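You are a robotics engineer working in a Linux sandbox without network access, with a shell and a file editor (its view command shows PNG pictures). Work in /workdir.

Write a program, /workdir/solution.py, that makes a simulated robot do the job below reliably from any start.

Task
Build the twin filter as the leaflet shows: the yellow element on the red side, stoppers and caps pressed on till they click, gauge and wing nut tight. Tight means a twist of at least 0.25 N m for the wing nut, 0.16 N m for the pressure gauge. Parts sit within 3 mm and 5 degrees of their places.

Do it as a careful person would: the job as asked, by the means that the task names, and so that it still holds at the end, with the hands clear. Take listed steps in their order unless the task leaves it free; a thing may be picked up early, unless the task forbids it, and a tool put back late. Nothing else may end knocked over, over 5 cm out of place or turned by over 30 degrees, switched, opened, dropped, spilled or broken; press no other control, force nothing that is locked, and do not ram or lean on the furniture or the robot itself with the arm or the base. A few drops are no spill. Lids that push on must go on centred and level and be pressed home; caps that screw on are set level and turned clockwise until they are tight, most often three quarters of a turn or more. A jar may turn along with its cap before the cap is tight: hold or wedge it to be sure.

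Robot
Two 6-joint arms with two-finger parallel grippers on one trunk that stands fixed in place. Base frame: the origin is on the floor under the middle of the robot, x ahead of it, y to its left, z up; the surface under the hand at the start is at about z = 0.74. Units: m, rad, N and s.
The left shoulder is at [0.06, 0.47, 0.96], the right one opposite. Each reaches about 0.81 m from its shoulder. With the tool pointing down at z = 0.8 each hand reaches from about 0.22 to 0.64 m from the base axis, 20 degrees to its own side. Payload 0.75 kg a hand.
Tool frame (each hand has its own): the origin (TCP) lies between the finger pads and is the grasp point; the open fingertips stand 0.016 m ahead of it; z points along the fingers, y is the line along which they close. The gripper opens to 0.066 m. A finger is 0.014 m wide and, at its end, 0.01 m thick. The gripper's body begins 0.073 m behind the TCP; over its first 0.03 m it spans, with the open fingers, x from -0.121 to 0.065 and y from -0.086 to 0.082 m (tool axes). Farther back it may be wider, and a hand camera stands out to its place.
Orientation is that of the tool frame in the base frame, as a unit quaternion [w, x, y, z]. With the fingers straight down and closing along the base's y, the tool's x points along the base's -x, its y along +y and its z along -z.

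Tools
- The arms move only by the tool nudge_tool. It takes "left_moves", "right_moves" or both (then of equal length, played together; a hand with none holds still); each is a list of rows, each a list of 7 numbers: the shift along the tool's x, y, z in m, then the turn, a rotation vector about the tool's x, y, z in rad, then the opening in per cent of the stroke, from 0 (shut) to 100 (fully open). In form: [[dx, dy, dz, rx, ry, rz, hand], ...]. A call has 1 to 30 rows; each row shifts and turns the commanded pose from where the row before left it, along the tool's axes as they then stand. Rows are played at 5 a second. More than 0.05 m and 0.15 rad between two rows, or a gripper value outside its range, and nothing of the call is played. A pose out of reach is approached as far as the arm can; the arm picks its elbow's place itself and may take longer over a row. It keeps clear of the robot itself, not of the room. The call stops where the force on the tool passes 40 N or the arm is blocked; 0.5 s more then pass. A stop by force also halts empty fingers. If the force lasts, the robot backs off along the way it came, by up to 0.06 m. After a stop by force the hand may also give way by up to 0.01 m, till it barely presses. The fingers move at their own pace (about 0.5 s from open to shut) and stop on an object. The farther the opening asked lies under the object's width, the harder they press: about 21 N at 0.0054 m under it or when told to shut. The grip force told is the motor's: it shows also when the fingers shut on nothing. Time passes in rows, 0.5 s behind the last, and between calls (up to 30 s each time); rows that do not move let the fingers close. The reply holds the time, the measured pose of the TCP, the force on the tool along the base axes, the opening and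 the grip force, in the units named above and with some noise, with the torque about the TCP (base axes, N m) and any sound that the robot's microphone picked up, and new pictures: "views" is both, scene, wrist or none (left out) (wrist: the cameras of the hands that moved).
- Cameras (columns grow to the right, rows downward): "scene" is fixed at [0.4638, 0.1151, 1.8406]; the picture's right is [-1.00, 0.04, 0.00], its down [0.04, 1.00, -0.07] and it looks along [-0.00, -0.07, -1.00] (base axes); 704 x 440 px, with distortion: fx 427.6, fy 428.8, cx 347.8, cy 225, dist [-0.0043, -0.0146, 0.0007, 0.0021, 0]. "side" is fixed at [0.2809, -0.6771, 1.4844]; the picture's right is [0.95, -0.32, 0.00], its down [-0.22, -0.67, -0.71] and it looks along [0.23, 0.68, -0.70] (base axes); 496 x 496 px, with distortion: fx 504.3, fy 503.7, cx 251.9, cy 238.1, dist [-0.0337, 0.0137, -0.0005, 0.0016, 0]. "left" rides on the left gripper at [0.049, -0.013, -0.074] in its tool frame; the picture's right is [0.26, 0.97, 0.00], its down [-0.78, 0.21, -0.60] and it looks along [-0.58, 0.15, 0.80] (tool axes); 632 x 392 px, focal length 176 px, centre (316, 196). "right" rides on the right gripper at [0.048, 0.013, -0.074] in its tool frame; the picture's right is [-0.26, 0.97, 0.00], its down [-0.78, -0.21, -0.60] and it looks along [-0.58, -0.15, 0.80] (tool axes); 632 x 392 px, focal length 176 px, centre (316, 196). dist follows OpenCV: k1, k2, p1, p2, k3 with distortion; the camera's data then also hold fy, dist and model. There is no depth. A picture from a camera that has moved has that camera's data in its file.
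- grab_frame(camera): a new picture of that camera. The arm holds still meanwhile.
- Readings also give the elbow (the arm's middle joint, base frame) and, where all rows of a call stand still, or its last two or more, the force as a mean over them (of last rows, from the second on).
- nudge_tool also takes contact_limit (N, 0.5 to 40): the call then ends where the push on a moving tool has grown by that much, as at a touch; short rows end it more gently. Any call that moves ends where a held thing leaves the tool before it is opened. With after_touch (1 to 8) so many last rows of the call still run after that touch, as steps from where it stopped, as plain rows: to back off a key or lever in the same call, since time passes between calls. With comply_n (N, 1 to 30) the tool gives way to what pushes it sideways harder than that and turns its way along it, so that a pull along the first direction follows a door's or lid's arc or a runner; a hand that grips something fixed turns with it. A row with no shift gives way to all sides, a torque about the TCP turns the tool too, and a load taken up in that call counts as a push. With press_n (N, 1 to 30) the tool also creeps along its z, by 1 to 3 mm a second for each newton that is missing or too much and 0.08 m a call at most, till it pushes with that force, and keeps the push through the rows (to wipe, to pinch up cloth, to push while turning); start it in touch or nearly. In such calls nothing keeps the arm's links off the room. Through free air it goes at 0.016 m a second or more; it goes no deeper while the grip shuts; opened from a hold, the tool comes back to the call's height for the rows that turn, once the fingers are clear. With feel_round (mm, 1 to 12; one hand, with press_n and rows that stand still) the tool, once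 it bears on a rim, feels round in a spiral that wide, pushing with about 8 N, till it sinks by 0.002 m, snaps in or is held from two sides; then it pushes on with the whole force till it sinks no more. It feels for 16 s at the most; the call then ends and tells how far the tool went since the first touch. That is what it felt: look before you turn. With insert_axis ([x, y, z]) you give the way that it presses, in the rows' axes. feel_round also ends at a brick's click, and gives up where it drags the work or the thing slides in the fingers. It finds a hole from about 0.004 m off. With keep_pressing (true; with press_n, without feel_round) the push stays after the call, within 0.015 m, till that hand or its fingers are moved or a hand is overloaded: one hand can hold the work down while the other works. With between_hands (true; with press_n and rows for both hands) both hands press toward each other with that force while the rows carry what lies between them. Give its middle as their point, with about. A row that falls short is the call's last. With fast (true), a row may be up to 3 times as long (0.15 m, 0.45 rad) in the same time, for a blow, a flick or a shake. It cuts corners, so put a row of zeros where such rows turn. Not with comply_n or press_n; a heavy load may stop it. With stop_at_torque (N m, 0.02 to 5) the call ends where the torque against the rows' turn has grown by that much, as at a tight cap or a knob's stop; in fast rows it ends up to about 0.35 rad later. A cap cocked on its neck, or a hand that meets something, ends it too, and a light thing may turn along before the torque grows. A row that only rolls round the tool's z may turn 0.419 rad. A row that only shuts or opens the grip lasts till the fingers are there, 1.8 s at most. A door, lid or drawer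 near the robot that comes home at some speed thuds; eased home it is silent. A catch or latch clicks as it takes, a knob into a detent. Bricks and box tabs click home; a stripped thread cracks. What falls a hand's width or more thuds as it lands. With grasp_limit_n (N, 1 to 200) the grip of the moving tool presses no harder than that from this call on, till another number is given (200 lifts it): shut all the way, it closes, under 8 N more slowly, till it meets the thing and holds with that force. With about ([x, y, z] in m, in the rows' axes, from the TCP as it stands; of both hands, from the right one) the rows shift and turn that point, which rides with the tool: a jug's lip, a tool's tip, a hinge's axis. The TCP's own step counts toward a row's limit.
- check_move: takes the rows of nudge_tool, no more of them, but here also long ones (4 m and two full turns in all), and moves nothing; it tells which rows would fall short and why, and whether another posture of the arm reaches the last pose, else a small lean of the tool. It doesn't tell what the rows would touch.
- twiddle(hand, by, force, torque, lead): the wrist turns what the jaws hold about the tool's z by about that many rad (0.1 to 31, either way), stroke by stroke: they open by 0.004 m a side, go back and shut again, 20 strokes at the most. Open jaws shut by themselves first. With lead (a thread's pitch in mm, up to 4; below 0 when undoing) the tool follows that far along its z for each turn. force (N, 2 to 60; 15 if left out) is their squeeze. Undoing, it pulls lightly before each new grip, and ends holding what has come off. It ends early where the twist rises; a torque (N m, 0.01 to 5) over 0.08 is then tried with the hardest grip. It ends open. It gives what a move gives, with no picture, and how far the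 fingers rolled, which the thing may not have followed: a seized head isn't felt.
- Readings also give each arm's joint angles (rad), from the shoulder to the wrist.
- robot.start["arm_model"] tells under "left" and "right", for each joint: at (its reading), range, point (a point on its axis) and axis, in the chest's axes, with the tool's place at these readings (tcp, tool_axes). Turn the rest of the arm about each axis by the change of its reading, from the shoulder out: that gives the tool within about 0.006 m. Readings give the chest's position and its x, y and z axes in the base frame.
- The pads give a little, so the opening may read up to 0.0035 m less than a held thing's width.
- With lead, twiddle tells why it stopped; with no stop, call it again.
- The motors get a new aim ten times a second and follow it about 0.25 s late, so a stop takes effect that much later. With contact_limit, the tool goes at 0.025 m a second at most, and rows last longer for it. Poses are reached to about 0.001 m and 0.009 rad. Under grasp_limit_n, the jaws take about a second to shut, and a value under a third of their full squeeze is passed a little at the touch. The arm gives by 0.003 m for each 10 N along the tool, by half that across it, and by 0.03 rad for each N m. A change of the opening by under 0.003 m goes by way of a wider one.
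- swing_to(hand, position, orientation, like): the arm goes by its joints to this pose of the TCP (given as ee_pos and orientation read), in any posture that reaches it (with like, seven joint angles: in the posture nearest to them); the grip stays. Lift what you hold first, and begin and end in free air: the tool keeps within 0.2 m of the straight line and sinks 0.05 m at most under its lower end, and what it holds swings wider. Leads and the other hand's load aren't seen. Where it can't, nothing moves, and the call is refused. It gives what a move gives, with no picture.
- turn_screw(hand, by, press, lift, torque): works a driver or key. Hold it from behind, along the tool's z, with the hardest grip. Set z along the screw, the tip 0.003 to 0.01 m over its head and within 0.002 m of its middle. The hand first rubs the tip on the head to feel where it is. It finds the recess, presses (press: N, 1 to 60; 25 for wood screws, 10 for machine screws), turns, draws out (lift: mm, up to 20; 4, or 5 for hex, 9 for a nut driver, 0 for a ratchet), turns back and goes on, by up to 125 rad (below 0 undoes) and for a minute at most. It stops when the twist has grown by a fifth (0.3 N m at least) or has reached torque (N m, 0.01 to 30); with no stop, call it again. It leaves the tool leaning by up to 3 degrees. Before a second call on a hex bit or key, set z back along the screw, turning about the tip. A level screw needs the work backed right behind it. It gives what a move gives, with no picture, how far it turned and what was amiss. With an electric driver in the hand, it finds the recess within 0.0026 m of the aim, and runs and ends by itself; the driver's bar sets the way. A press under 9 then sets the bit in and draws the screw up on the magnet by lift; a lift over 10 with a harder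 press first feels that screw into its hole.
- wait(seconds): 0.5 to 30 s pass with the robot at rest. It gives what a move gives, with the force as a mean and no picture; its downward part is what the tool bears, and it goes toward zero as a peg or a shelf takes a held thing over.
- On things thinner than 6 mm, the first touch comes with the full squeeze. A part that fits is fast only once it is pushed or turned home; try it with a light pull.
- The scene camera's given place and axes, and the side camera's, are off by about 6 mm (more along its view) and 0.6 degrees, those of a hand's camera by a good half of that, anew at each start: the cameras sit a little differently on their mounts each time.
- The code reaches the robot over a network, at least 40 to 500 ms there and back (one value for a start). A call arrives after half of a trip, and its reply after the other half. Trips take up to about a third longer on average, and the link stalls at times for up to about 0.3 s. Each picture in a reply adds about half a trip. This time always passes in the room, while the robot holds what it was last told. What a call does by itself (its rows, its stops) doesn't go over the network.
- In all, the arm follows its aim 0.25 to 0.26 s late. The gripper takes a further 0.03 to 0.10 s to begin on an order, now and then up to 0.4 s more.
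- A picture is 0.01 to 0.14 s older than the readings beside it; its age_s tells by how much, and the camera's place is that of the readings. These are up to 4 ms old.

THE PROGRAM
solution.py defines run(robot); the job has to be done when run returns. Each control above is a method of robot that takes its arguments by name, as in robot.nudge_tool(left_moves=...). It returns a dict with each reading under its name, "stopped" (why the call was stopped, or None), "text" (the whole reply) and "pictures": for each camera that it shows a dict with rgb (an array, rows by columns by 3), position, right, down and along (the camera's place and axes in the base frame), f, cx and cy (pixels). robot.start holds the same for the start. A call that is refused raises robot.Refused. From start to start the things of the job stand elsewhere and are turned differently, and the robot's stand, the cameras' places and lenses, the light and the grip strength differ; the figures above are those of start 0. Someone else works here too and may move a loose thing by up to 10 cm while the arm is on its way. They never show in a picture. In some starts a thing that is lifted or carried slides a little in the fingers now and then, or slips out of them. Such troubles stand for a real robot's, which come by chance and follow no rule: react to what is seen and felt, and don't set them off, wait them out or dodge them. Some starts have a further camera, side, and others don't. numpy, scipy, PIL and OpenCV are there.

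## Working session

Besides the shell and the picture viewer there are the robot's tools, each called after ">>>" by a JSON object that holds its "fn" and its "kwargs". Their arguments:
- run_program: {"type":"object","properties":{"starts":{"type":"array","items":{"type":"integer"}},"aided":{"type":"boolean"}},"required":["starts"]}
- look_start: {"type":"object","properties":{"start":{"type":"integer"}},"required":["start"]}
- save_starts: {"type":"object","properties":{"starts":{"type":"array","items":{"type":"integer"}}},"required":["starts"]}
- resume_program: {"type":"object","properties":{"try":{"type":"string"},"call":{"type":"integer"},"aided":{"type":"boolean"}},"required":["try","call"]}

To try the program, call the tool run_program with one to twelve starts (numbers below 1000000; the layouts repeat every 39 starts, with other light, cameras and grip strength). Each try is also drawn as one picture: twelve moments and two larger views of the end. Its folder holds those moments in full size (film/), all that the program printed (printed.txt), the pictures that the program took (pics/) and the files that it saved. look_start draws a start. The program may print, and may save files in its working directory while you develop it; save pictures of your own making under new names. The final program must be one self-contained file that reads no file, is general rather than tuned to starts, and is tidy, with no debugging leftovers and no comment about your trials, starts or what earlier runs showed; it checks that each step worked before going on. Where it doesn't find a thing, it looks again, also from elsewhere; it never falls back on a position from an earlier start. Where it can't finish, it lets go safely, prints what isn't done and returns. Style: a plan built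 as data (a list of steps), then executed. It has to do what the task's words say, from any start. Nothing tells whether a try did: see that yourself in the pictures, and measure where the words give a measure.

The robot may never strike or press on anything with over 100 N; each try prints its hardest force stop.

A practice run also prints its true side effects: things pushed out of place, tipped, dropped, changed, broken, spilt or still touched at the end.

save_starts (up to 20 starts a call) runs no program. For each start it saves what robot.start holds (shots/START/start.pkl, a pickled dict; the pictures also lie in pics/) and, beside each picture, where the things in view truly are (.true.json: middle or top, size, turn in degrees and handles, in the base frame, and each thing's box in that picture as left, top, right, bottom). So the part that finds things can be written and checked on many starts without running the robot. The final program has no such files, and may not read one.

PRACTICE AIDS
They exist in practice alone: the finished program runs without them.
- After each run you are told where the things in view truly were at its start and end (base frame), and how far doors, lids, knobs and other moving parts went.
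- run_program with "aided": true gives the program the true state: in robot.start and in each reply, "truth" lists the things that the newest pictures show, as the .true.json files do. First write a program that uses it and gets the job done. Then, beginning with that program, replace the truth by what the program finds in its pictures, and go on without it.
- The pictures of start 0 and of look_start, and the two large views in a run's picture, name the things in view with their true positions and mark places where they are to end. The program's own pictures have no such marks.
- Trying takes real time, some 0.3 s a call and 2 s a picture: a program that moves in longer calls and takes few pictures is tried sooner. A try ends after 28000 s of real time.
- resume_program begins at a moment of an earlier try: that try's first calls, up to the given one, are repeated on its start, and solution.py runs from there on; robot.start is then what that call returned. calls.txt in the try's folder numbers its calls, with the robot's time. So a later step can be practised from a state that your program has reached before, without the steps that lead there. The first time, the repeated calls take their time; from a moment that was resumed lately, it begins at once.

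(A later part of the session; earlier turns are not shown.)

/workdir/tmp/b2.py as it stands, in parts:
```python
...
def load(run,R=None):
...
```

```bash
cd /workdir; cat src/f_space.py src/h_grasps.py
```

```text
from ee_finding import *  #dev


# ---------------------------------------------------------------- free space

PLATFORM = Shape(slabs=[(box(-400, 185, -610, 610), 770, 834)], pitch=200)
FINGER_BALLS = ((13.8, 2.0, 2.2, 1.5, 6.5), (9, 3.1, 2.8, 0, 7.2), (4, 4.4, 3.5, -1, 7.6), (-2, 5.9, 4.4, -2, 8),
                (-9, 7.5, 5.5, -3.5, 8.5), (-18, 9.7, 7.2, -5.5, 9), (-29, 13, 9.5, -8, 10), (-41, 17, 12, -11, 17),
                (-52, 17.5, 13, -12, 19), (-64, 17.5, 13, -11, 11))
JOINT_SWEEP = np.array([0.6, 0.6, 0.5, 0.25, 0.3, 0.2])


@lru_cache(None)
def hand_balls(side, opening_mm):
    """The hand as balls (x, y, z, radius) in the tool frame, those of the fingers first."""
    balls = [(x, sign * (opening_mm / 2 + y), z, radius) for z, y, radius, x0, x1 in FINGER_BALLS
             for x in np.linspace(x0, x1, 3) for sign in (-1, 1)]
    balls += [(x, y, -90, 21) for x in (-7, 7) for y in range(-72, 73, 24)]
    balls += [(x, y, -88, 21) for x in (-16, 16) for y in (-14, 14)]
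    lens = -13 if side == "left" else 13
    balls += [(53, lens, -82, 21), (35, lens, -92, 18), (-50, 0, -117, 24), (-93, 0, -125, 40)]
    balls += [(-3, 0, -122, 37), (0, 0, -160, 37), (0, 0, -200, 40)]
    return np.array(balls, float) * MM


def to_segment(points, start, end):
    """Distances of points (n, m, 3) from segments (n, 3)."""
    way, apart = (end - start)[:, None], points - start[:, None]
    share = ((apart * way).sum(2) / (way * way).sum(2)).clip(0, 1)
    return np.linalg.norm(apart - share[..., None] * way, axis=2)


class Space:
    """What the arm has to keep clear of: the table, the robot itself and the given bodies.

    other holds the links of the other arm; near the ends of a route no more than the gap close is asked for.
    """

    FAR = 0.04

    def __init__(self, arm, other, bodies):
        self.arm, self.other, self.close = arm, other, self.FAR
        self.bodies = [(shape, inverse(pose), apply(pose, shape.middle)) for shape, pose in bodies]
        self.bodies.append((PLATFORM, np.eye(4), PLATFORM.middle))

    def clearance(self, joints, opening, load=None):
        """The least gap for each joint vector; load is what the hand holds, as balls in the tool frame."""
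        balls = hand_balls(self.arm.side, round(opening / MM))
        balls = balls if load is None else np.vstack([load, balls])
        elbow, wrist, tool, _ = self.arm.linkage.links(joints)
        shoulder = np.broadcast_to(self.arm.linkage.shoulder, elbow.shape)
        hand = balls[:, :3] @ tool[:, :3, :3].transpose(0, 2, 1) + tool[:, None, :3, 3]
        outer, sizes = hand[:, :-3], balls[:-3, 3]
        limbs = ((elbow, wrist, 0.022), (shoulder, elbow, 0.04), (shoulder - UP * 0.12, shoulder, 0.075))
        gaps = 3 * np.min([(to_segment(outer, start, end) - sizes - radius).min(1) for start, end, radius in limbs], 0)
        forearm = wrist[:, None] + np.linspace(0.15, 1, 6)[:, None] * (elbow - wrist)[:, None]
        points, radii = np.concatenate([hand, forearm], 1), np.r_[balls[:, 3], [0.042] * 6]
        for start, end, radius in ((self.other[0], self.other[1], 0.06), (self.other[1], self.other[2][:, :3, 3], 0.14)):
            gaps = np.minimum(gaps, (to_segment(points[:, -13:], start, end) - radii[-13:] - radius).min(1))
        each = (points[..., 2] - TABLE - radii).clip(None, self.FAR).ravel()
        flat, radii = points.reshape(-1, 3), np.tile(radii, len(points))
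        squares = (flat * flat).sum(1)
        for shape, back, middle in self.bodies:
            near = np.flatnonzero(squares - 2 * flat @ middle + middle @ middle < (shape.reach + radii + each) ** 2)
            if len(near):
                each[near] = np.minimum(each[near], shape.distance(apply(back, flat[near])) - radii[near])
        return np.minimum(gaps, each.reshape(len(points), -1).min(1))

    @staticmethod
    def between(start, end, pitch):
        """Joint waypoints after start up to end, about pitch apart at the hand."""
        count = math.ceil(max(norm((end - start) * JOINT_SWEEP) / pitch, 1e-6))
        return start + (end - start) * np.arange(1, count + 1)[:, None] / count

    def passable(self, path, ends, opening, load, margin):
        """Whether the path keeps the margin; near its ends it may come as close as these do."""
        tools = self.arm.linkage.forward(np.vstack([ends, path]))[:, :3, 3]
        away = np.linalg.norm(tools[2:, None] - tools[:2], axis=2)
        at_ends = (self.clearance(ends, opening, load) - 1.5 * MM).clip(None, self.close)
        needed = (at_ends + away * margin / 0.12).min(1).clip(None, margin)
        return all((self.clearance(path[part], opening, load) >= needed[part]).all()
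                   for part in (slice(None, None, 4), slice(None)))

    def route(self, goal, opening, load=None):
        """Joint waypoints from where the arm stands to the goal, round whatever is in the way."""
        start, rng = self.arm.joints, np.random.default_rng(0)
        ends = np.array([start, goal])
        line = self.arm.line(self.arm.linkage.forward(goal))
        smooth = np.abs(np.diff(np.vstack([start, line, goal]), axis=0)).max() < 0.25
        if smooth and self.arm.room(line).min() > -0.03 and self.passable(line, ends, opening, load, 0.022):
            return line[::-3][::-1]
        stops = []
        for pose in self.arm.linkage.forward(ends):
            ways = [UP * 0.04, UP * 0.1, UP * 0.18, -0.05 * pose[:3, 2], UP * 0.05 - 0.1 * pose[:3, 2]]
            ways += list(UP * 0.1 + rng.normal(size=(6, 3)) * 0.05)
            stops += [self.arm.solve(shifted(pose, way)) for way in ways]
        for share in np.tile((0.0, 0.5, 1.0), 8):
            stops.append(start + share * (goal - start) - (0, rng.uniform(0, 0.9), 0, 0, 0, 0)
                         + rng.normal(size=6) * (0.1, 0.05, 0.3, 0.2, 0.3, 0.3))
        stops = np.array(stops)
        stops = stops[self.arm.room(stops) > 0]
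        gaps = self.clearance(stops, opening, load)
        for margin in (0.022, 0.012, 0.005):
            path = self.search(np.vstack([ends, stops[gaps > margin / 2]]), opening, load, margin)
            if path is not None:
                return path
        raise Trouble(f"the {self.arm.side} arm finds no free way")

    def search(self, stops, opening, load, margin):
        """The shortest chain of stops from the first to the second that keeps the margin."""
        costs, checked = np.linalg.norm((stops[:, None] - stops) * JOINT_SWEEP, axis=2) + 0.05, set()
        for _ in range(250):
            total, towards_goal = dijkstra(costs, indices=1, return_predecessors=True)
            if not np.isfinite(total[0]):
                break
            order = [0]
            while order[-1] != 1:
                order.append(towards_goal[order[-1]])
            legs = list(zip(order, order[1:]))
            for a, b in [leg for leg in legs if leg not in checked]:
                if not self.passable(self.between(stops[a], stops[b], 0.012), stops[:2], opening, load, margin):
                    costs[a, b] = costs[b, a] = np.inf
                    break
                checked.add((a, b))
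            else:
                return np.vstack([self.between(stops[a], stops[b], 0.04) for a, b in legs])
        return None
from g_calibration import *  #dev


# ---------------------------------------------------------------- choosing grasps

PAD = np.array([3.7, 0.0, 10.6]) * MM
TIP_CORNERS = np.array([[-4.2, 0, 5.2], [4.8, 0, 5.2]]) * MM
LEANS = np.arange(-180, 180, 10) * DEG
AZIMUTHS = np.arange(0, 360, 15) * DEG
FINGERTIP = np.array([3.7, 0.0, 16.0]) * MM
GAPE, RAKE = 13 * MM, 50 * MM


@lru_cache(None)
def grasp_table(kind):
    """Tool poses in the part's frame, by grip, lean and azimuth, and each grip's width and cost."""
    table = []
    for grip in kind.grips:
        azimuths = AZIMUTHS if kind.round else grip.azimuth + np.array([0, math.pi])
        axes = pointing(azimuths, LEANS[:, None])
        below = (-axes[..., 2, :] @ TIP_CORNERS.T).max(-1).clip(4.2 * MM)
        pads = turns(2, azimuths)[..., 0] * grip.along * MM + (grip.tips * MM + below)[..., None] * UP
        table.append(frames(pads - axes @ PAD, axes))
    return np.array(table)


@lru_cache(None)
def approach_table(kind):
    """The grasp table, with the hand tipped sideways for the grips that ask for it."""
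    table = []
    for grip, tools in zip(kind.grips, grasp_table(kind)):
        axes = tools[..., :3, :3]
        tipping = Rotation.from_rotvec(np.cross(UP, axes[..., 1]).reshape(-1, 3) * grip.cant).as_matrix()
        tipped = tipping.reshape(axes.shape) @ axes
        table.append(frames(tools[..., :3, 3] + (axes - tipped) @ PAD, tipped))
    return np.array(table)


def levelled(kind, pose):
    """The same resting part, right way up if it is reversible; its y is level if it is round, a lying nut's wings too."""
    if kind.reversible and pose[2, 2] < 0:
        pose = upended(kind.shape, pose)
    if kind.round and tilt(pose) > 1 * DEG:
        pose = pose @ frame(axes=rot_z(heading(pose[2, :2])))
    if kind is NUT and abs(pose[2, 0]) < 0.35 * abs(pose[2, 1]):
        pose = pose @ frame(axes=rot_z(-math.atan(pose[2, 0] / pose[2, 1])))
    return pose


def load_balls(kind, held):
    """A held part as balls in the tool frame."""
    points = kind.shape.points[::max(1, len(kind.shape.points) // 50)]
    return np.c_[apply(held, points), np.full(len(points), 3 * MM)]


def rate_stands(space, tools, opening, rises, berth=1.2, short=0.2):
    """What it costs to have the tool at each pose and at these heights over it.

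    Poses out of reach or in collision cost infinitely much; tight or awkward ones cost more, and so
    do those that the hand has to stay over by up to short mm.
    """
    arm, shape = space.arm, tools.shape[:-2]
    tools, costs = tools.reshape(-1, 4, 4), np.full(int(np.prod(shape)), np.inf)
    poses = np.repeat(tools[None], len(rises) + 1, 0)
    poses[1:, :, 2, 3] += np.array(rises)[:, None]
    joints = arm.solve(poses)
    room = arm.room(joints).min(0)
    good = np.flatnonzero((room > 0) & (tools[:, 2, 2] < 0.05) & (np.abs(np.diff(joints, axis=0)).max((0, 2)) < 1))
    if len(good):
        depths = -space.clearance(joints[0, good], opening) / MM
        good, depths = good[depths < short], depths[depths < short].clip(0)
    if len(good):
        gaps = space.clearance(joints[1:, good].reshape(-1, 6), opening).reshape(len(rises), -1).min(0)
        end = joints[0, good]
        awkward = (0.6 * np.arccos(-tools[good, 2, 2]) + 0.25 * end[:, 3] ** 2 + 0.03 * end[:, 5] ** 2
                   + 1.5 * np.exp(-room[good] / 0.12) + 1.5 * np.exp(-(end[:, 4] - JOINT_LOW[4]) / 0.2))
        costs[good] = np.where(gaps > berth * MM, awkward + 8 * np.exp(-gaps / (2.2 * MM)) + 1.5 * depths, np.inf)
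    return costs.reshape(shape)


def gape(grip):
    return min(STROKE, grip.width * MM + GAPE)


def rate_picks(space, kind, pose):
    """The cost of each grasp of the table on a part that rests at this pose."""
    costs = []
    for grip, tools in zip(kind.grips, approach_table(kind)):
        top = (kind.height - grip.tips + 20) * MM
        costs.append(grip.cost + rate_stands(space, pose @ tools, gape(grip), (5 * MM, top / 2, top), short=3))
    return np.array(costs)


def rate_placings(space, kind, seat, hand_in_part, width, mouth, slack=2 * MM, berth=1.2):
    """Tool poses that hold a part on its seat, by how it is turned about its own axis, and their costs."""
    spins = AZIMUTHS if kind.round or (kind is NUT and tilt(seat) < 0.3) else np.array([0, math.pi])
    tools = seat @ frames(np.zeros(3), turns(2, spins)) @ hand_in_part[..., None, :, :]
    top = mouth + 12 * MM
    raised = frames(tools[..., :3, 3] + UP * slack, tools[..., :3, :3])
    rises = np.linspace(5 * MM, top, math.ceil(top / 0.03) + 1)
    return tools, rate_stands(space, raised, min(STROKE, width + 8 * MM), rises, berth)


def rate_fittings(space, step, base, hand_in_part, width, slack=2 * MM):
    """The placings of a step and their costs; swaying needs a steep tool, screwing room to turn it."""
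    seat, mouth = base @ step.seat, step.mouths[0] * MM
    tools, costs = rate_placings(space, step.kind, seat, hand_in_part, width, mouth, slack, step.berth)
    costs += step.sways * 8 * (tools[..., 2, 2] + math.cos(35 * DEG)).clip(0)
    return tools, costs + (1.2 * (math.pi - stroke_runs(space.arm, tools, costs)) if step.way == "screw" else 0.0)


def stroke_runs(arm, tools, costs):
    """For each spin, how far the tool can go on clockwise from there, half a turn at most."""
    joints = arm.solve(tools)
    linked = np.isfinite(costs + np.roll(costs, 1, -1)) & (np.abs(joints - np.roll(joints, 1, -2)).max(-1) < 0.6)
    steps = np.array([np.roll(linked, step, -1) for step in range(len(AZIMUTHS) // 2)])
    return np.cumprod(steps, 0).sum(0) * AZIMUTHS[1]
```

```bash
cd /workdir; cat src/j_handling.py
```

```text
from i_cell import *  #dev


# ---------------------------------------------------------------- handling one part

SNUG, SLIPPED = spread((1.2, 0.6, 1.2), (0.7, 0.8, 0.7)), spread((4, 0.6, 4), (1.2, 10, 1.2))
NOTCH, WRIST_ROLL = 2.5 * DEG, np.eye(6)[5]


def push(tool, held, force):
    """The wrench at the TCP that presses a held part down."""
    return np.r_[-UP * force, np.cross(tool[:3, :3] @ held[:3, 3], -UP * force)]


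class Hand:
    """Picks parts up with one arm, puts them down and fits them, watching with the hand's camera."""

    def __init__(self, cell, arm):
        self.cell, self.arm = cell, arm
        self.say = cell.robot.say  #dev

    def reach(self, pose):
        self.cell.go(self.arm, self.arm.solve(pose))

    # ---- picking up

    def choose_grasp(self, part, wanted, stay):
        """The cheapest grasp, given what each grip and lean will cost later, as (grip, tool, part in the tool).

        With stay it is one near the hand; where grasps have missed before, chance has a say. A lying
        nut is taken as low as can be, since its wings may touch the table.
        """
        cell, arm, pose = self.cell, self.arm, levelled(part.kind, part.pose)
        space, tools = cell.space(arm), pose @ approach_table(part.kind)
        costs = rate_picks(space, part.kind, pose) + wanted[..., None]
        if stay:
            costs += 2 * np.linalg.norm(tools[..., :3, :3] - arm.pose[:3, :3], axis=(-1, -2))
        else:
            costs += cell.misses_at(part) * cell.rng.uniform(0, 4, costs.shape)
        if not np.isfinite(costs.min()):
            raise Trouble(f"the {part.kind.name} offers no grasp")
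        best = np.unravel_index(costs.argmin(), costs.shape)
        grip = part.kind.grips[best[0]]
        gap = space.clearance(arm.solve(tools[best])[None], gape(grip))[0]
        raised = UP * (max(-4 * MM, 0.8 * MM - gap) if part.kind is NUT and abs(pose[2, 2]) < 0.7 else max(0, -gap))
        self.say('  grasp', best[0], 'lean %.0f az %d cost %.1f raised %.1f' % (LEANS[best[1]] / DEG, best[2], costs[best], raised[2] * 1e3))  #dev
        return grip, shifted(tools[best], raised), inverse(shifted(pose @ grasp_table(part.kind)[best], raised)) @ pose

    def sight(self, part):
        """Fits a loose part in a new picture and checks those near it; gives how far that moved it."""
        cell, shape, before = self.cell, part.kind.shape, part.middle
        picture = cell.look(self.arm)
        views, close = cell.views([picture], shape, part.pose), part.cov + spread((1.2, 1.2, 0.3), (0.2, 0.2, 0.1))
        wide = close + spread((4, 4, 2), (5, 5, 0.1 if part.kind.round and math.sin(tilt(part.pose)) < 0.3 else 5))
        fit, jumped = track(views, shape, part.pose, close, wide)
        fit = vetted(part.kind, views, fit)
        self.say('  sight %.2f %d sur %.0f' % (fit.score, fit.count, fit.surprise), jumped, tw(offset(part.pose, fit.pose)))  #dev
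        if fit.score < 0.35 - part.faintness or fit.surprise > 35:
            cell.give_up(part)
            raise Lost(f"the {part.kind.name} is not where it was")
        part.pose, part.cov = fit.pose, fit.cov + spread(0.4, 0.15)
        part.pose = cell.grounded(part)
        rival = rival_fit(part.kind, views, fit)
        rival and self.say('  rival %.2f %d merits %.1f %.1f tilt %.0f' % (rival.score, rival.count, fit.merit(), rival.merit(), tilt(rival.pose) / DEG))  #dev
        if rival and rival.merit() > 1.15 * fit.merit() + 0.3:
            part.pose, part.cov = rival.pose, rival.cov + spread(1, 0.5)
            raise Trouble(f"the {part.kind.name} lies in another way")
        cell.check(picture, [near for near in cell.loose() if near is not part and norm(near.middle - before) < 0.2])
        return norm(part.middle - before)

    def approach(self, part, wanted):
        """Brings the open hand just over the part, till two looks agree on where that is."""
        arm = self.arm
        for look in range(5):
            grip, tool, held = self.choose_grasp(part, wanted, stay=look > 0)
            arm.jaws = gape(grip)
            over = part.top - apply(tool, PAD)[2] + 6 * MM
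            stands = [shifted(tool, UP * (over + rise * MM)) for rise in ((7,) if look else (40, 28, 16))]
            joints = arm.solve(np.array(stands))
            usable = (arm.room(joints) > 0) & (self.cell.space(arm).clearance(joints, arm.jaws) > 3 * MM)
            self.reach(stands[usable.argmax() if usable.any() else -1])
            if self.sight(part) < 3 * MM and look:
                grip, tool, held = self.choose_grasp(part, wanted, stay=True)
                arm.jaws = gape(grip)
                self.reach(shifted(tool, UP * (over + 3 * MM)))
                arm.settle(shifted(tool, UP * (over + 3 * MM)), 1.5 * MM, PAD, 3)
                return grip, tool, held, over
        raise Lost(f"the {part.kind.name} does not keep still")

    def sink_to(self, tool):
        """Goes down to a pose close by, making up for the joints' friction; the fingertips may touch down early.

        A hand that sinks too far rises again, and one that then overshoots comes down once more.
        """
        arm, tips = self.arm, apply(tool, FINGERTIP)[None]
        near = 0.8 if tips[0, 2] - self.cell.floor(tips)[0] < 3.5 * MM else 2
        for rises in ((-0.5, 0.5), (-1.5, 0), ()):
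            for sink, allowed in ((-2, 0), (0, near), (1.5, near), (3, 2), (5, 3), (7, 4)):
                arm.glide(shifted(tool, -UP * sink * MM), free=False)
                short = (arm.pose[2, 3] - tool[2, 3]) / MM
                if short < allowed or (arm.strained and sink >= 0):
                    break
            for rise in rises:
                if arm.pose[2, 3] < tool[2, 3] - 2.3 * MM:
                    arm.glide(shifted(tool, UP * rise * MM), free=False)
            if (arm.pose[2, 3] - tool[2, 3]) / MM <= max(short, 3):
                break
        self.say('  at grasp', sink, tw(offset(tool, arm.pose)), 'STRAINED' * arm.strained)  #dev
        if arm.strained or sink >= 3:
            arm.relax(np.zeros(6))
        if short > 4:
            raise Lost(f"the {arm.side} fingers met something")

    def take_hold(self, part, grip, tool, held):
        """Goes to the grasp from close by and shuts the jaws on the part."""
        arm = self.arm
        self.sink_to(tool)
        miss = inverse(arm.pose) @ tool
        try:
            arm.grip(0, grasp_limit_n=200)
            arm.stay(2)
            self.say('  gripped %.1f force %.1f' % (arm.opening * 1e3, arm.reply[arm.side + '_grasp_force']))  #dev
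            if not grip.fits(arm.opening):
                raise Lost(f"the jaws did not close on the {part.kind.name}")
        except Trouble:
            arm.grip(max(gape(grip), arm.opening + GAPE))
            raise
        self.cell.handled.add(part.kind)
        in_plane = offset(frame(PAD), miss @ frame(PAD)) * (1, 0, 1, 0, 1, 0)
        arm.part, arm.held = part, nudged(frame(PAD), in_plane) @ frame(-PAD) @ held
        arm.grasp = arm.held

    def pick(self, part, grip, tool, held, over):
        try:
            self.take_hold(part, grip, tool, held)
        except Lost:
            self.cell.give_up(part)
            raise
        self.arm.lift(over + 15 * MM)
        self.see_held(self.cell.look(self.arm))

    def see_held(self, picture):
        """Fits the held part in the picture, as it may have slid in the fingers."""
        arm, about_pad = self.arm, lever(self.arm.grasp[:3, 3] - PAD)
        close, wide = (turned_cov(arm.pose, about_pad @ cov @ about_pad.T) for cov in (SNUG, SLIPPED))
        axis = (arm.pose @ arm.grasp)[:3, 2]
        wide[3:, 3:] += np.outer(axis, axis) * (8 * DEG) ** 2 * (arm.part.kind is NUT)
        fit, slid = track([picture], arm.part.kind.shape, arm.pose @ arm.grasp, close, wide)
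        self.say('  held %.2f %d' % (fit.score, fit.count), slid and 'SLID', tw(offset(arm.grasp, inverse(arm.pose) @ fit.pose)), 'op %.1f' % (arm.opening * 1e3))  #dev
        if fit.score < 0.33 or not self.holds():
            raise Lost(f"the {arm.part.kind.name} does not sit in the fingers as it should")
        arm.held = inverse(arm.pose) @ fit.pose
        if slid:
            arm.grasp = arm.held

    def holds(self):
        """Whether the jaws are shut on their part, not on nothing or on a post that it has slid down."""
        arm = self.arm
        in_the_open = gap_to(self.cell.bodies(), apply(arm.pose, PAD)[None])[0] > 4 * MM
        return any(grip.fits(arm.opening) for grip in arm.part.kind.grips) or (arm.opening > 3 * MM and in_the_open)

    def topple(self, part, tool):
        """Tips a yoke that stands on its edge over with a rising push, to the side where there is more room."""
        cell, arm = self.cell, self.arm
        cell.parts.remove(part)
        ends = [shifted(tool, way * 0.045 * tool[:3, 1]) for way in (-1, 1)]
        lying = [apply(shifted(part.pose, way * 0.02 * tool[:3, 1]), YOKE.shape.points + UP * 3 * MM) for way in (-1, 1)]
        rooms = (cell.space(arm).clearance(arm.solve(np.array(ends)), STROKE).clip(None, 5 * MM)
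                 + [gap_to(cell.bodies(), points).clip(None, 5 * MM).mean() / 2 for points in lying])
        self.sink_to(tool)
        push_over = (ends[rooms.argmax()] - tool)[:3, 3]
        for share, rise in ((0.55, 0), (1, 12)):
            arm.glide(shifted(tool, share * push_over + UP * rise * MM), pitch=5 * MM, free=False)
        arm.lift(0.04)

    def rake(self, part, tool):
        """Pushes a part with the shut fingers, which start at this pose behind it."""
        cell, arm = self.cell, self.arm
        arm.jaws, way = 0.0, unit((part.middle - apply(tool, FINGERTIP)) * (1, 1, 0))
        self.reach(shifted(tool, UP * (part.top - apply(tool, FINGERTIP)[2] + 0.015)))
        cell.parts.remove(part)
        arm.glide(shifted(tool, UP * 6 * MM))
        self.sink_to(tool)
        for share in np.linspace(0.2, 1, 5):
            arm.glide(shifted(tool, share * RAKE * way), pitch=5 * MM, free=False)
            if arm.strained or norm((arm.pose - tool)[:2, 3]) < share * RAKE - 12 * MM:
                break
        arm.glide(shifted(arm.pose, -5 * MM * way), free=False)
        arm.lift(0.04)

    # ---- setting down

    def goal(self, seat, height):
        """The tool pose that holds the part at that height over the seat."""
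        now = self.arm.pose @ self.arm.held
        axes = rot(turn_between(now[:3, 2], seat[:3, 2])) @ now[:3, :3]
        if self.arm.part.kind is YOKE:
            axes = max((seat[:3, :3], seat[:3, :3] @ rot_z(math.pi)), key=lambda way: way[:, 0] @ now[:3, 0])
        return frame(seat[:3, 3] + UP * height, axes) @ inverse(self.arm.held)

    def height(self, seat):
        return (self.arm.pose @ self.arm.held)[2, 3] - seat[2, 3]

    def askew(self):
        return norm(turn_between((self.arm.pose @ self.arm.held)[:3, 2], UP)) > 8 * DEG

    def ease(self, goal, sways):
        """Glides to a pose close by; with sways the hand rolls to and fro meanwhile, so that rubber does not catch."""
        arm = self.arm
        if sways:
            rolls = np.linspace(-1, 1, 9) * 3 * DEG / max(math.sin(tilt(goal)), 0.75)
            gaps = self.cell.space(arm).clearance(arm.solve(goal) + np.outer(rolls, WRIST_ROLL), arm.opening)
            rolls, path = rolls[gaps > min(gaps[4], 2.5 * MM) - 0.5 * MM], arm.line(goal, 0.5 * MM)
            path[:-1] += np.outer(np.resize(rolls[[0, -1]], len(path) - 1), WRIST_ROLL)
            arm.follow(path, free=False)
        else:
            arm.glide(goal, free=False)
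        if not self.holds():
            raise Lost(f"the {arm.part.kind.name} has slipped out")

    def lower(self, seat, start, end, sways=False):
        """Lowers the part in small steps till it is held up."""
        for aim in np.r_[np.arange(start, end + MM, -3 * MM), end]:
            self.ease(self.goal(seat, aim), sways)
            self.log(seat, 'to %.0f' % (aim * 1e3))  #dev
            if self.height(seat) > aim + (2 if self.arm.strained else 3.5 if sways else 5.5) * MM:
                break

    def let_go(self):
        """Eases off and opens the jaws; the part stays where it was held."""
        arm = self.arm
        arm.relax(push(arm.pose, arm.held, 2))
        arm.part.pose, arm.part.cov = arm.pose @ arm.held, spread(2, 1)
        arm.part = None
        arm.grip(arm.opening + 11 * MM)

    def withdraw(self, part):
        self.arm.lift(part.top - apply(self.arm.pose, PAD)[2] + 0.02)

    def placings(self, place):
        """The tool poses that would set the held part down at this place, and their costs."""
        arm = self.arm
        return rate_placings(self.cell.space(arm), arm.part.kind, place, inverse(arm.held), arm.opening, 0.01)

    def put_down(self, place, watch=True):
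        """Sets the held part on the table at this place."""
        part, (tools, costs) = self.arm.part, self.placings(place)
        if not np.isfinite(costs.min()):
            raise Trouble(f"the {part.kind.name} cannot be set down there as it is held")
        self.reach(shifted(tools[costs.argmin()], UP * 0.02))
        if watch:
            self.see_held(self.cell.look(self.arm))
        self.arm.glide(self.goal(place, 10 * MM))
        self.lower(place, 5 * MM, -4 * MM)
        self.let_go()
        spun = place @ frame(axes=rot_z(heading((inverse(place) @ part.pose)[:3, 0])))
        part.pose, part.cov = shifted(spun, (part.pose - place)[:3, 3] * (1, 1, 0)), spread((3, 3, 0.5), (0.5, 0.5, 2))
        self.withdraw(part)

    # ---- fitting on the base

    def see_seat(self, step):
        """Looks at the held part and at what it goes on; gives the seat's pose."""
        cell, picture = self.cell, self.cell.look(self.arm)
        self.see_held(picture)
        base = cell.see_base(self.arm, picture)
        seat = base @ step.seat
        for below in cell.parts:
            if below.kind is step.onto and below.step and below.step.place[0] == step.place[0]:
                pose, shape = base @ below.on_base, below.kind.shape
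                fit = locate(cell.views([picture], shape, pose), shape, pose, spread((1, 1, 0.7), (0.8, 0.8, 0.1)), tries=400)
                self.say('  onto %.2f %d' % (fit.score, fit.count), tw(offset(seat, fit.pose @ inverse(pose) @ seat)))  #dev
                if fit.score > 0.35:
                    seat = fit.pose @ inverse(pose) @ seat
        return seat

    def bring(self, step):
        """Carries the held part to just over its seat."""
        arm, space = self.arm, self.cell.space(self.arm)
        for slack in (2 * MM, 5 * MM):
            tools, costs = rate_fittings(space, step, self.cell.base, inverse(arm.held), arm.opening, slack)
            if np.isfinite(costs.min()):
                return self.reach(shifted(tools[costs.argmin()], UP * (step.mouths[0] + 12) * MM))
        raise Trouble(f"the {step.kind.name} cannot be fitted as it is held")

    def line_up(self, step, height, aside):
        """Centres the part at that height over its seat, shifted aside; gives that shifted seat."""
        for look in range(7):
            seat = shifted(self.see_seat(step), aside)
            miss = offset(self.arm.pose @ self.arm.held, self.goal(seat, height) @ self.arm.held)
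            self.log(seat, 'hover')  #dev
            sideways = norm(miss[:2]) + 0.5 * step.kind.shape.reach * abs(miss[5])
            if (look and sideways < (0.5 + 0.1 * look) * MM and abs(miss[2]) < 3 * MM) or look == 6 or self.askew():
                return seat
            self.arm.glide(self.goal(seat, height + 2 * MM * (sideways > 2 * MM)))

    def pass_mouth(self, step, mouth, later):
        """Takes the part through a mouth, down to the later one; where it catches, lifts it and tries again.

        Gives the seat's pose, or None if the part does not pass or has turned in the fingers.
        """
        floor, sways = max(later + 6, mouth - 20) if later else step.rest, step.sways and not later
        for attempt in range(6):
            aside = rot_z(2.4 * attempt)[:, 0] * 0.5 * MM * math.sqrt(max(0, attempt - 1))
            seat = self.line_up(step, (mouth + 4) * MM, aside)
            if self.askew():
                break
            self.lower(seat, mouth * MM, (floor if later else floor - 4) * MM, sways)
            back = self.goal(seat, (mouth + 5) * MM)
            if sways:
                self.see_held(self.cell.look(self.arm))
                self.log(seat, 'seen')  #dev
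            if self.height(seat) < min(floor + 4 + attempt * sways, (floor + mouth) / 2) * MM and not self.askew():
                return seat
            self.say('  STUCK')  #dev
            self.ease(back, sways)
        return None

    def insert(self, step):
        """Brings the part down to where it rests by itself; gives the seat's pose."""
        for _ in range(2):
            self.bring(step)
            self.arm.heard.clear()
            for mouth, later in zip(step.mouths, step.mouths[1:] + (0,)):
                seat = self.pass_mouth(step, mouth, later)
                if seat is None:
                    break
            else:
                return seat
            self.say('  DRAW OUT')  #dev
            self.arm.lift((step.mouths[0] + 12) * MM - self.height(self.cell.base @ step.seat))
        raise Trouble(f"the {step.kind.name} does not go on")

    def clicked(self):
        """Whether the last sound of a catch was that of its taking hold."""
        sounds = [sound for sound in self.arm.heard if any(word in sound for word in ("snap", "click", "pop"))]
        return bool(sounds) and "pop" not in sounds[-1]

    def press(self, seat):
        """Presses harder and harder till the part clicks."""
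        arm, tool = self.arm, self.goal(seat, -2.5 * MM)
        for force in range(3, 22, 3):
            arm.follow([arm.solve(tool)], wrench=push(tool, arm.held, force))
            self.log(seat, 'F %d' % force)  #dev
            if self.clicked():
                return
        raise Trouble(f"the {arm.part.kind.name} does not click")

    def leave_on(self, step, seat, height=0.0):
        """Lets go of the part as one that is on the base."""
        part = self.arm.part
        yaw = heading((inverse(seat) @ self.arm.pose @ self.arm.held)[:3, 0])
        part.step, part.on_base = step, step.seat @ frame(UP * height, rot_z(yaw))
        self.let_go()
        self.cell.move_base(self.cell.base)

    def inspect(self, part):
        """Looks whether a part that was let go sits in its place; if not, it counts as loose again."""
        cell, shape, picture = self.cell, part.kind.shape, self.cell.look(self.arm)
        pose, yaw = cell.see_base(self.arm, picture) @ part.on_base, 0.1 if part.kind.round else 3
        fit, off = track(cell.views([picture], shape, pose), shape, pose, spread(1, (1, 1, yaw)), spread((3, 3, 6), (9, 9, yaw)))
        miss = inverse(pose) @ fit.pose
        self.say('  inspect %.2f %d' % (fit.score, fit.count), off, tw(offset(pose, fit.pose)))  #dev
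        askew = tilt(miss) > (12 if part.kind is RING else 7) * DEG
        if fit.score < 0.3 or askew or norm(apply(miss, shape.middle) - shape.middle) > 4.5 * MM:
            part.step, part.done, part.pose, part.cov = None, False, fit.pose, fit.cov + spread(1, 1)
            raise Lost(f"the {part.kind.name} does not sit in its place")

    # ---- screwing

    def arc(self, step, seat, home):
        """Joint waypoints, a notch apart, that turn the held part clockwise as far as the arm is free to.

        The base creeps along with the strokes, so they lean a little towards the seat's home.
        """
        arm, angles, astray = self.arm, np.arange(1, 73) * NOTCH, (inverse(seat) @ home)[:3, 3] * (1, 1, 0)
        pull = astray * np.clip(0.35 * (norm(astray) - 4 * MM), 0, step.tow * MM) / (norm(astray) + 1e-9)
        turnings = frames(np.outer((angles / (50 * DEG)).clip(0, 1), pull), turns(2, -angles))
        path = arm.solve(seat @ turnings @ inverse(seat) @ self.goal(seat, self.height(seat)))
        gaps, rooms = self.cell.space(arm).clearance(path, arm.opening), arm.room(path)
        smooth = np.abs(np.diff(path, axis=0, prepend=path[:1])).max(1) < 0.15
        free = smooth & (gaps > min(step.berth * MM, gaps[0]) - MM) & (rooms > min(0.06, rooms[0]) - 0.01)
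        return path[np.cumprod(free).astype(bool)]

    def stroke(self, step, seat, home, twist):
        """Turns the held part as far as it can or till it takes that twist; gives the angle and whether it did.

        The joints' friction shows in the twist that is read, the more the more the tool leans. Where
        the jaws slip off their grip, the stroke ends too.
        """
        arm, path, high = self.arm, self.arc(step, seat, home), self.height(seat) > 2.5 * MM
        friction, width, done, hard = 0.08 + 0.25 * math.sin(tilt(arm.pose)), arm.opening, 0, 0
        while hard < 2 and done < len(path):
            notches = 1 if hard else 2 if done and arm.part.twist > 0.6 * twist else 12 if high else 4
            arm.follow(path[done:done + notches][::-2][::-1], wrench=push(arm.pose, arm.held, 4))
            done = min(done + notches, len(path))
            self.log(seat, 'turn %d tq %.2f' % (round(done * NOTCH / DEG), arm.twist))  #dev
            if arm.opening < width - 4 * MM:
                break
            arm.part.twist = arm.twist - friction
            hard = hard + 1 if arm.part.twist > twist else 0
        return done * NOTCH, hard == 2

    def regrasps(self, part):
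        """The grasps on a part on the base that allow a stroke: (cost, grip, tool in the part's frame, run)."""
        arm, space, found = self.arm, self.cell.space(self.arm, [part], alone=True), []
        for grip, table in zip(part.kind.grips, grasp_table(part.kind)):
            tools = frames(np.zeros(3), turns(2, AZIMUTHS)) @ table[:, :1]
            costs = grip.cost + rate_stands(space, part.pose @ tools, gape(grip), (2 * MM,), part.step.berth)
            runs = stroke_runs(arm, part.pose @ tools, costs)
            costs = np.where(runs > 0, costs - 1.9 * runs + 0.7 * np.abs(tools[..., 2, 2] - arm.pose[2, 2]), np.inf)
            costs[:, (np.abs(np.sin(AZIMUTHS)) > 0.1) & (not part.kind.round)] = np.inf
            best = np.unravel_index(costs.argmin(), costs.shape)
            found.append((costs[best], grip, tools[best], runs[best]))
        return found

    def regrasp(self, part, grip, tool):
        """Takes hold of a part on the base anew; gives its seat, or None if it turns out to point another way."""
        cell, arm, shape = self.cell, self.arm, part.kind.shape
        arm.jaws = gape(grip) if part.kind.round else STROKE
        arm.stay(2)
        cell.go(arm, arm.solve(shifted(part.pose @ tool, UP * 2 * MM)), close=3 * MM)
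        picture = cell.look(arm)
        base = cell.see_base(arm, picture)
        pose, doubt = base @ part.on_base, spread((0.5, 0.5, 1.5), (0.3, 0.3, 0.1 if part.kind.round else 8))
        views, yaws = cell.views([picture], shape, pose), [0] if part.kind.round else np.arange(-4, 4) * math.pi / 8
        fit = max((locate(views, shape, pose @ frame(axes=rot_z(yaw)), doubt, 2, 500) for yaw in yaws), key=Fit.merit)
        self.say('  part %.2f' % fit.score, tw(offset(pose, fit.pose)), 'h %.1f' % ((inverse(base @ part.step.seat) @ fit.pose)[2, 3] * 1e3))  #dev
        if fit.score < 0.3:
            cell.parts.remove(part)
            raise Lost(f"the {part.kind.name} has left its place")
        change = offset(pose, fit.pose) * (0, 0, 1, 0, 0, 1)
        part.on_base = nudged(part.on_base, change)
        cell.move_base(cell.base)
        if abs(change[5]) > 15 * DEG:
            return None
        self.take_hold(part, grip, base @ part.on_base @ tool, inverse(tool))
        return base @ part.step.seat
```

```bash
cd /workdir; cat tmp/c1.py; cat > tmp/c3.py <<'E'
import pickle, numpy as np
L=pickle.load(open('/workdir/tmp/lifts.pkl','rb'))
print(len(L)); print([type(x) for x in L[0]]); print(L[0])
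E
python tmp/c3.py | head -20
```

```text
import sys,glob,os; sys.path[:0]=['/workdir/dev']
from rig3 import *
out=[]
for d in sorted(glob.glob('/workdir/runs/01[89]_*')+glob.glob('/workdir/runs/02[1-9]_*')):
    run=os.path.basename(d)
    if not glob.glob(d+'/log*.pkl'): continue
    job=None
    for e in entries(run):
        if job is None: job=Job(Quiet(e['reply']));continue
        if e['call']!='nudge_tool': continue
        side='left' if 'left_moves' in e['args'] else 'right';arm=job.cell.arms[SIDES.index(side)];x=e['ctx'][side]
        rows=np.array(e['args'][side+'_moves']);T=x['cmd'].copy();Ts=[T]
        for r in rows: Ts.append(Ts[-1]@frame(r[:3],rot(r[3:6])))
        qs=arm.nominal.inverse(np.array(Ts));q0=x['read'];arm.take(e['reply'])
        if q0[1]-qs[1:,1].min()>.03:
            B=np.array([arm.nominal.burden(q)[1] for q in [q0,*qs[1::2]]])
            out.append((run,e['n'],side,q0,qs,arm.read,B,e['reply']['stopped'],x['part'] is not None,e['reply']['t']))
pickle.dump(out,open('/workdir/tmp/lifts.pkl','wb'));print(len(out))
16950
[<class 'str'>, <class 'int'>, <class 'str'>, <class 'numpy.ndarray'>, <class 'numpy.ndarray'>, <class 'numpy.ndarray'>, <class 'numpy.ndarray'>, <class 'NoneType'>, <class 'bool'>, <class 'float'>]
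('018_start107', 1, 'left', array([-0.935,  0.433,  1.178, -0.   ,  1.546, -0.932]), array([[-9.35000000e-01,  4.33000000e-01,  1.17800000e+00,
        -1.91819194e-17,  1.54600000e+00, -9.32000000e-01],
       [-9.31500000e-01,  3.92315700e-01,  1.18253067e+00,
         9.06446771e-04,  1.55050000e+00, -9.28500000e-01],
       [-8.80333333e-01,  3.58545343e-01,  1.20659009e+00,
         8.85420346e-04,  1.55730000e+00, -8.97433333e-01],
       [-8.29166667e-01,  3.24792879e-01,  1.23065004e+00,
         8.63430851e-04,  1.56410000e+00, -8.66366667e-01],
       [-7.78000000e-01,  2.91057484e-01,  1.25471053e+00,
         8.40506210e-04,  1.57090000e+00, -8.35300000e-01],
       [-7.26833333e-01,  2.57338314e-01,  1.27877157e+00,
         8.16675719e-04,  1.57770000e+00, -8.04233333e-01],
       [-6.75666667e-01,  2.23634510e-01,  1.30283314e+00,
         7.91970000e-04,  1.58450000e+00, -7.73166667e-01],
       [-6.24500000e-01,  1.89945193e-01,  1.32689526e+00,
         7.66420948e-04,  1.59130000e+00, -7.42100000e-01],
       [-5.73333333e-01,  1.56269471e-01,  1.35095793e+00,
         7.40061688e-04,  1.59810000e+00, -7.11033333e-01],
```

```bash
cd /workdir; cat > tmp/c3.py <<'E'
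import pickle, numpy as np
L=pickle.load(open('/workdir/tmp/lifts.pkl','rb'))
rows=[]
for run,n,side,q0,qs,qe,B,stop,held,t in L:
    lag=qe[1]-qs[-1,1]
    rows.append((B[0],B.max(),lag,stop,run,n,side,held,q0,qs,qe))
print('stops')
for r in rows:
    if r[3] : print(r[4],r[5],r[6],'B0 %.1f Bmax %.1f lag %.3f'%r[:3],r[3][:30],r[7],np.round(r[8],2))
print('big lag')
for r in rows:
    if not r[3] and r[2]>0.1: print(r[4],r[5],r[6],'B0 %.1f Bmax %.1f lag %.3f'%r[:3],r[7],np.round(r[8],2),'cmd dq %.2f'%(r[9][-1,1]-r[8][1]),len(r[9]))
B=np.array([abs(r[0]) for r in rows]);lag=np.array([r[2] for r in rows])
for lo in np.arange(11,15.5,.25):
    m=(B>=lo)&(B<lo+.25)
    if m.any(): print('%.2f'%lo,m.sum(),np.round(np.percentile(lag[m],[50,90,100]),3))
E
python tmp/c3.py | head -70
```

```text
stops
018_start107 945 right B0 6.2 Bmax 6.2 lag 0.105 stopped in row 4 (right hand): True [-0.33  0.47  2.45  1.07  0.82  0.35]
018_start42 822 right B0 11.9 Bmax 12.0 lag -0.030 stopped in row 9 (right hand): True [0.01 0.89 1.15 0.07 1.43 0.13]
018_start50 1301 right B0 12.1 Bmax 12.1 lag 0.069 stopped in row 7 (right hand): False [ 0.95  0.73  0.95 -0.02  1.36 -0.09]
019_start23 959 right B0 11.1 Bmax 11.1 lag 0.050 stopped in row 6 (right hand): True [ 0.32  0.84  1.5  -0.88  0.92 -1.05]
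019_start28 337 right B0 10.0 Bmax 10.0 lag 0.041 stopped in row 5 (right hand): True [ 0.96  0.62  1.75  0.18  0.66 -0.91]
019_start28 823 right B0 7.5 Bmax 7.5 lag 0.029 stopped in row 7 (right hand): True [ 0.59  0.44  2.15  0.38  0.78 -2.5 ]
021_start102 626 right B0 13.0 Bmax 13.0 lag 0.050 stopped in row 7 (right hand): True [ 0.43  0.93  0.79 -0.01  1.28 -0.06]
021_start102 843 right B0 11.0 Bmax 11.0 lag 0.047 stopped in row 1 (right hand): True [ 0.28  0.69  1.46 -0.08  0.9  -1.32]
021_start146 896 right B0 12.5 Bmax 12.5 lag 0.201 stopped in row 6 (right hand): True [0.65 0.87 0.91 1.02 1.41 1.38]
021_start73 600 left B0 11.4 Bmax 11.8 lag -0.339 stopped in row 9 (left hand):  True [-0.7   0.63  1.23 -0.    1.15  0.16]
021_start73 633 left B0 12.2 Bmax 12.2 lag 0.048 stopped in row 7 (left hand):  True [-0.7   0.79  1.07 -0.04  1.16  0.44]
021_start77 450 right B0 12.2 Bmax 12.2 lag -0.075 stopped in row 13 (right hand) True [0.78 0.79 0.98 0.39 1.26 1.7 ]
021_start87 962 right B0 4.6 Bmax 10.5 lag -0.411 stopped in row 12 (right hand) True [0.51 0.06 2.56 0.1  0.66 0.58]
022_start51 917 left B0 13.0 Bmax 13.0 lag 0.320 stopped in row 5 (left hand):  True [-1.1   0.99  0.89  0.08  1.05  1.61]
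022_start51 920 left B0 13.0 Bmax 13.0 lag 0.178 stopped in row 6 (left hand):  True [-1.13  0.92  0.77  0.18  1.19  1.58]
022_start58 814 right B0 13.5 Bmax 13.5 lag 0.286 stopped in row 9 (right hand): True [ 0.54  1.04  0.82 -0.01  0.77  0.02]
022_start62 941 right B0 11.2 Bmax 11.5 lag -0.034 stopped in row 5 (right hand): True [ 0.96  0.53  1.24  0.13  0.86 -0.09]
022_start66 284 left B0 13.2 Bmax 13.2 lag 0.253 stopped in row 5 (left hand):  True [-0.84  1.    0.98  0.44  0.69 -0.3 ]
022_start66 286 left B0 13.2 Bmax 13.2 lag 0.123 stopped in row 8 (left hand):  True [-0.83  0.98  1.02  0.42  0.55 -0.32]
big lag
018_start50 1294 right B0 12.9 Bmax 12.9 lag 0.379 False [ 1.01  1.05  0.22 -0.21  1.9   1.53] cmd dq -0.38 19
019_start21 160 right B0 13.3 Bmax 13.3 lag 1.209 False [ 1.    1.22  0.26 -0.26  1.95 -0.7 ] cmd dq -1.21 31
019_start25 513 right B0 12.3 Bmax 12.3 lag 0.101 True [0.78 0.93 1.1  0.53 1.15 1.36] cmd dq -0.11 29
019_start25 514 right B0 12.3 Bmax 12.3 lag 0.110 True [0.78 0.92 1.09 0.53 1.17 1.38] cmd dq -0.15 8
019_start25 515 right B0 12.3 Bmax 12.3 lag 0.108 True [0.78 0.88 1.06 0.52 1.23 1.41] cmd dq -0.11 3
019_start25 516 right B0 12.3 Bmax 12.3 lag 0.106 True [0.78 0.88 1.06 0.52 1.23 1.41] cmd dq -0.15 8
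019_start25 576 right B0 12.2 Bmax 12.2 lag 0.103 True [ 0.98  0.82  1.16 -0.09  1.02  0.13] cmd dq -0.11 4
019_start25 577 right B0 12.2 Bmax 12.2 lag 0.102 True [ 0.98  0.82  1.16 -0.1   1.01  0.14] cmd dq -0.10 2
019_start25 578 right B0 12.2 Bmax 12.2 lag 0.102 True [ 0.98  0.82  1.16 -0.1   1.01  0.14] cmd dq -0.10 4
11.00 784 [0.044 0.054 0.084]
11.25 1232 [0.044 0.055 0.073]
11.50 1430 [0.045 0.058 0.085]
11.75 1547 [0.045 0.058 0.087]
12.00 1200 [0.046 0.061 0.103]
12.25 1224 [0.046 0.062 0.201]
12.50 1027 [0.048 0.06  0.076]
12.75 1014 [0.047 0.06  0.379]
13.00 837 [0.046 0.062 0.253]
13.25 455 [0.049 0.061 1.209]
13.50 352 [0.056 0.07  0.286]
13.75 40 [0.055 0.067 0.07 ]
14.00 6 [0.044 0.051 0.052]
```

```bash
cd /workdir; cat > tmp/c3.py <<'E'
import pickle, numpy as np
np.set_printoptions(linewidth=200,suppress=True)
L=pickle.load(open('/workdir/tmp/lifts.pkl','rb'))
for run,n,side,q0,qs,qe,B,stop,held,t in L:
    if stop and run>'021':
        print(run,n,side,'t %.0f'%t,stop[:170])
        print('   q0',np.round(q0,2),'qe',np.round(qe,2),'rows',len(qs)-1,'cmd q1',np.round(qs[:13,1],2))
E
python tmp/c3.py | head -70; cat tmp/b9.py; cat dev/lg.sh
```

```text
021_start102 626 right t 1347 stopped in row 7 (right hand): the held thing left the tool; the commanded pose is now the measured one
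   q0 [ 0.43  0.93  0.79 -0.01  1.28 -0.06] qe [ 0.43  0.91  0.69 -0.01  1.4  -0.06] rows 7 cmd q1 [0.88 0.88 0.87 0.87 0.86 0.86 0.86 0.86]
021_start102 843 right t 1828 stopped in row 1 (right hand): the held thing left the tool; the commanded pose is now the measured one
   q0 [ 0.28  0.69  1.46 -0.08  0.9  -1.32] qe [ 0.28  0.69  1.46 -0.08  0.9  -1.32] rows 1 cmd q1 [0.64 0.64]
021_start146 896 right t 1734 stopped in row 6 (right hand): the held thing left the tool; the commanded pose is now the measured one
   q0 [0.65 0.87 0.91 1.02 1.41 1.38] qe [0.65 0.72 1.2  1.01 1.14 1.37] rows 9 cmd q1 [0.87 0.82 0.76 0.7  0.64 0.6  0.55 0.52 0.52 0.52]
021_start73 600 left t 1320 stopped in row 9 (left hand): the held thing left the tool; the commanded pose is now the measured one
   q0 [-0.7   0.63  1.23 -0.    1.15  0.16] qe [-0.72  0.34  1.04 -0.14  1.2   0.18] rows 17 cmd q1 [0.59 0.59 0.53 0.48 0.43 0.38 0.33 0.28 0.36 0.4  0.45 0.49 0.54]
021_start73 633 left t 1441 stopped in row 7 (left hand): the held thing left the tool; the commanded pose is now the measured one
   q0 [-0.7   0.79  1.07 -0.04  1.16  0.44] qe [-0.7   0.75  1.01 -0.04  1.25  0.43] rows 7 cmd q1 [0.78 0.74 0.73 0.72 0.71 0.7  0.7  0.7 ]
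021_start77 450 right t 970 stopped in row 13 (right hand): the held thing left the tool; the commanded pose is now the measured one
   q0 [0.78 0.79 0.98 0.39 1.26 1.7 ] qe [0.34 0.55 1.65 0.34 1.2  0.62] rows 20 cmd q1 [0.74 0.74 0.72 0.67 0.63 0.59 0.57 0.55 0.53 0.52 0.51 0.51 0.51]
021_start87 962 right t 1739 stopped in row 12 (right hand): the held thing left the tool; the commanded pose is now the measured one
   q0 [0.51 0.06 2.56 0.1  0.66 0.58] qe [0.6  0.13 2.03 0.03 1.14 0.5 ] rows 30 cmd q1 [0.03 0.02 0.02 0.06 0.06 0.06 0.06 0.06 0.08 0.09 0.11 0.13 0.15]
022_start51 917 left t 1685 stopped in row 5 (left hand): the arm was blocked; the commanded pose is now the measured one
   q0 [-1.1   0.99  0.89  0.08  1.05  1.61] qe [-1.12  0.99  0.81  0.19  1.11  1.55] rows 29 cmd q1 [0.92 0.93 0.87 0.82 0.76 0.71 0.68 0.66 0.63 0.6  0.62 0.65 0.65]
022_start51 920 left t 1691 stopped in row 6 (left hand): the force on the tool passed its limit at 40 N (the readings are from after the stop); the commanded pose is now the measured one
   q0 [-1.13  0.92  0.77  0.18  1.19  1.58] qe [-0.98  0.92  0.74  0.11  1.28  1.74] rows 30 cmd q1 [0.86 0.86 0.83 0.8  0.77 0.74 0.72 0.69 0.67 0.64 0.62 0.59 0.56]
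022_start58 814 right t 1652 stopped in row 9 (right hand): the held thing left the tool; the commanded pose is now the measured one
   q0 [ 0.54  1.04  0.82 -0.01  0.77  0.02] qe [ 0.71  0.76  0.93 -0.06  0.95  0.1 ] rows 18 cmd q1 [0.98 0.99 0.94 0.89 0.85 0.8  0.75 0.7  0.65 0.61 0.56 0.54 0.53]
022_start62 941 right t 1883 stopped in row 5 (right hand): the held thing left the tool; the commanded pose is now the measured one
   q0 [ 0.96  0.53  1.24  0.13  0.86 -0.09] qe [ 1.01  0.54  1.24 -0.07  0.88  0.34] rows 8 cmd q1 [0.49 0.49 0.54 0.54 0.55 0.56 0.58 0.58 0.58]
022_start66 284 left t 582 stopped in row 5 (left hand): the force on the tool passed its limit at 40 N (the readings are from after the stop); the commanded pose is now the measured one
   q0 [-0.84  1.    0.98  0.44  0.69 -0.3 ] qe [-0.83  0.98  1.02  0.41  0.55 -0.32] rows 29 cmd q1 [0.93 0.93 0.88 0.83 0.78 0.73 0.68 0.63 0.59 0.57 0.56 0.55 0.54]
022_start66 286 left t 585 stopped in row 8 (left hand): the arm was blocked; the commanded pose is now the measured one
   q0 [-0.83  0.98  1.02  0.42  0.55 -0.32] qe [-0.83  0.97  1.03  0.4   0.58 -0.29] rows 9 cmd q1 [0.98 0.95 0.92 0.9  0.89 0.87 0.86 0.85 0.85 0.85]
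import sys; sys.path[:0]=['/workdir/dev']
from rig3 import *
run,a,b=sys.argv[1],int(sys.argv[2]),int(sys.argv[3])
np.set_printoptions(precision=2)
job,e=offline(run,a);c=job.cell
for e in entries(run):
    if a<=e['n']<=b and e['call']=='nudge_tool':
        side='left' if 'left_moves' in e['args'] else 'right';arm=c.arms[SIDES.index(side)];arm.take(e['reply']);x=e['ctx'][side]
        rows=np.array(e['args'][side+'_moves']);T=x['cmd'].copy();qs=[]
        for r in rows: T=T@frame(r[:3],rot(r[3:6]));qs.append(arm.nominal.inverse(T))
        load=load_balls(c.parts[x['part']].kind,x['held']) if x['part'] is not None and x['part']<len(c.parts) else None
        sp=c.space(arm)
        print(e['n'],side,len(rows),'q',arm.read,'pos',(arm.pose[:3,3]*1e3).round(),'F',e['reply'][side+'_contact_force'],'T',e['reply'][side+'_ft_torque'],'gap %.0f %.0f'%(sp.clearance(arm.joints[None],arm.opening,load)[0]*1e3,sp.clearance(arm.joints[None],arm.opening)[0]*1e3),e['reply']['stopped'] and 'STOP')
        if e['reply']['stopped']:
            for q in qs[:9]: print('      cmd',q,(arm.nominal.forward(q)[:3,3]*1e3).round(),'gap %.0f'%(sp.clearance((q+arm.offsets)[None],arm.opening,load)[0]*1e3))
lg () 
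{ 
    awk -v a=$2 -v b=$3 '{n=substr($1,2)+0} n>=a&&n<=b' runs/$1/log.txt | sed 's/^\[\([0-9]*\) [0-9]*s\] */\1 /; s/  */ /g; s/F \[[^]]*\] //' | cut -c1-110
}
```

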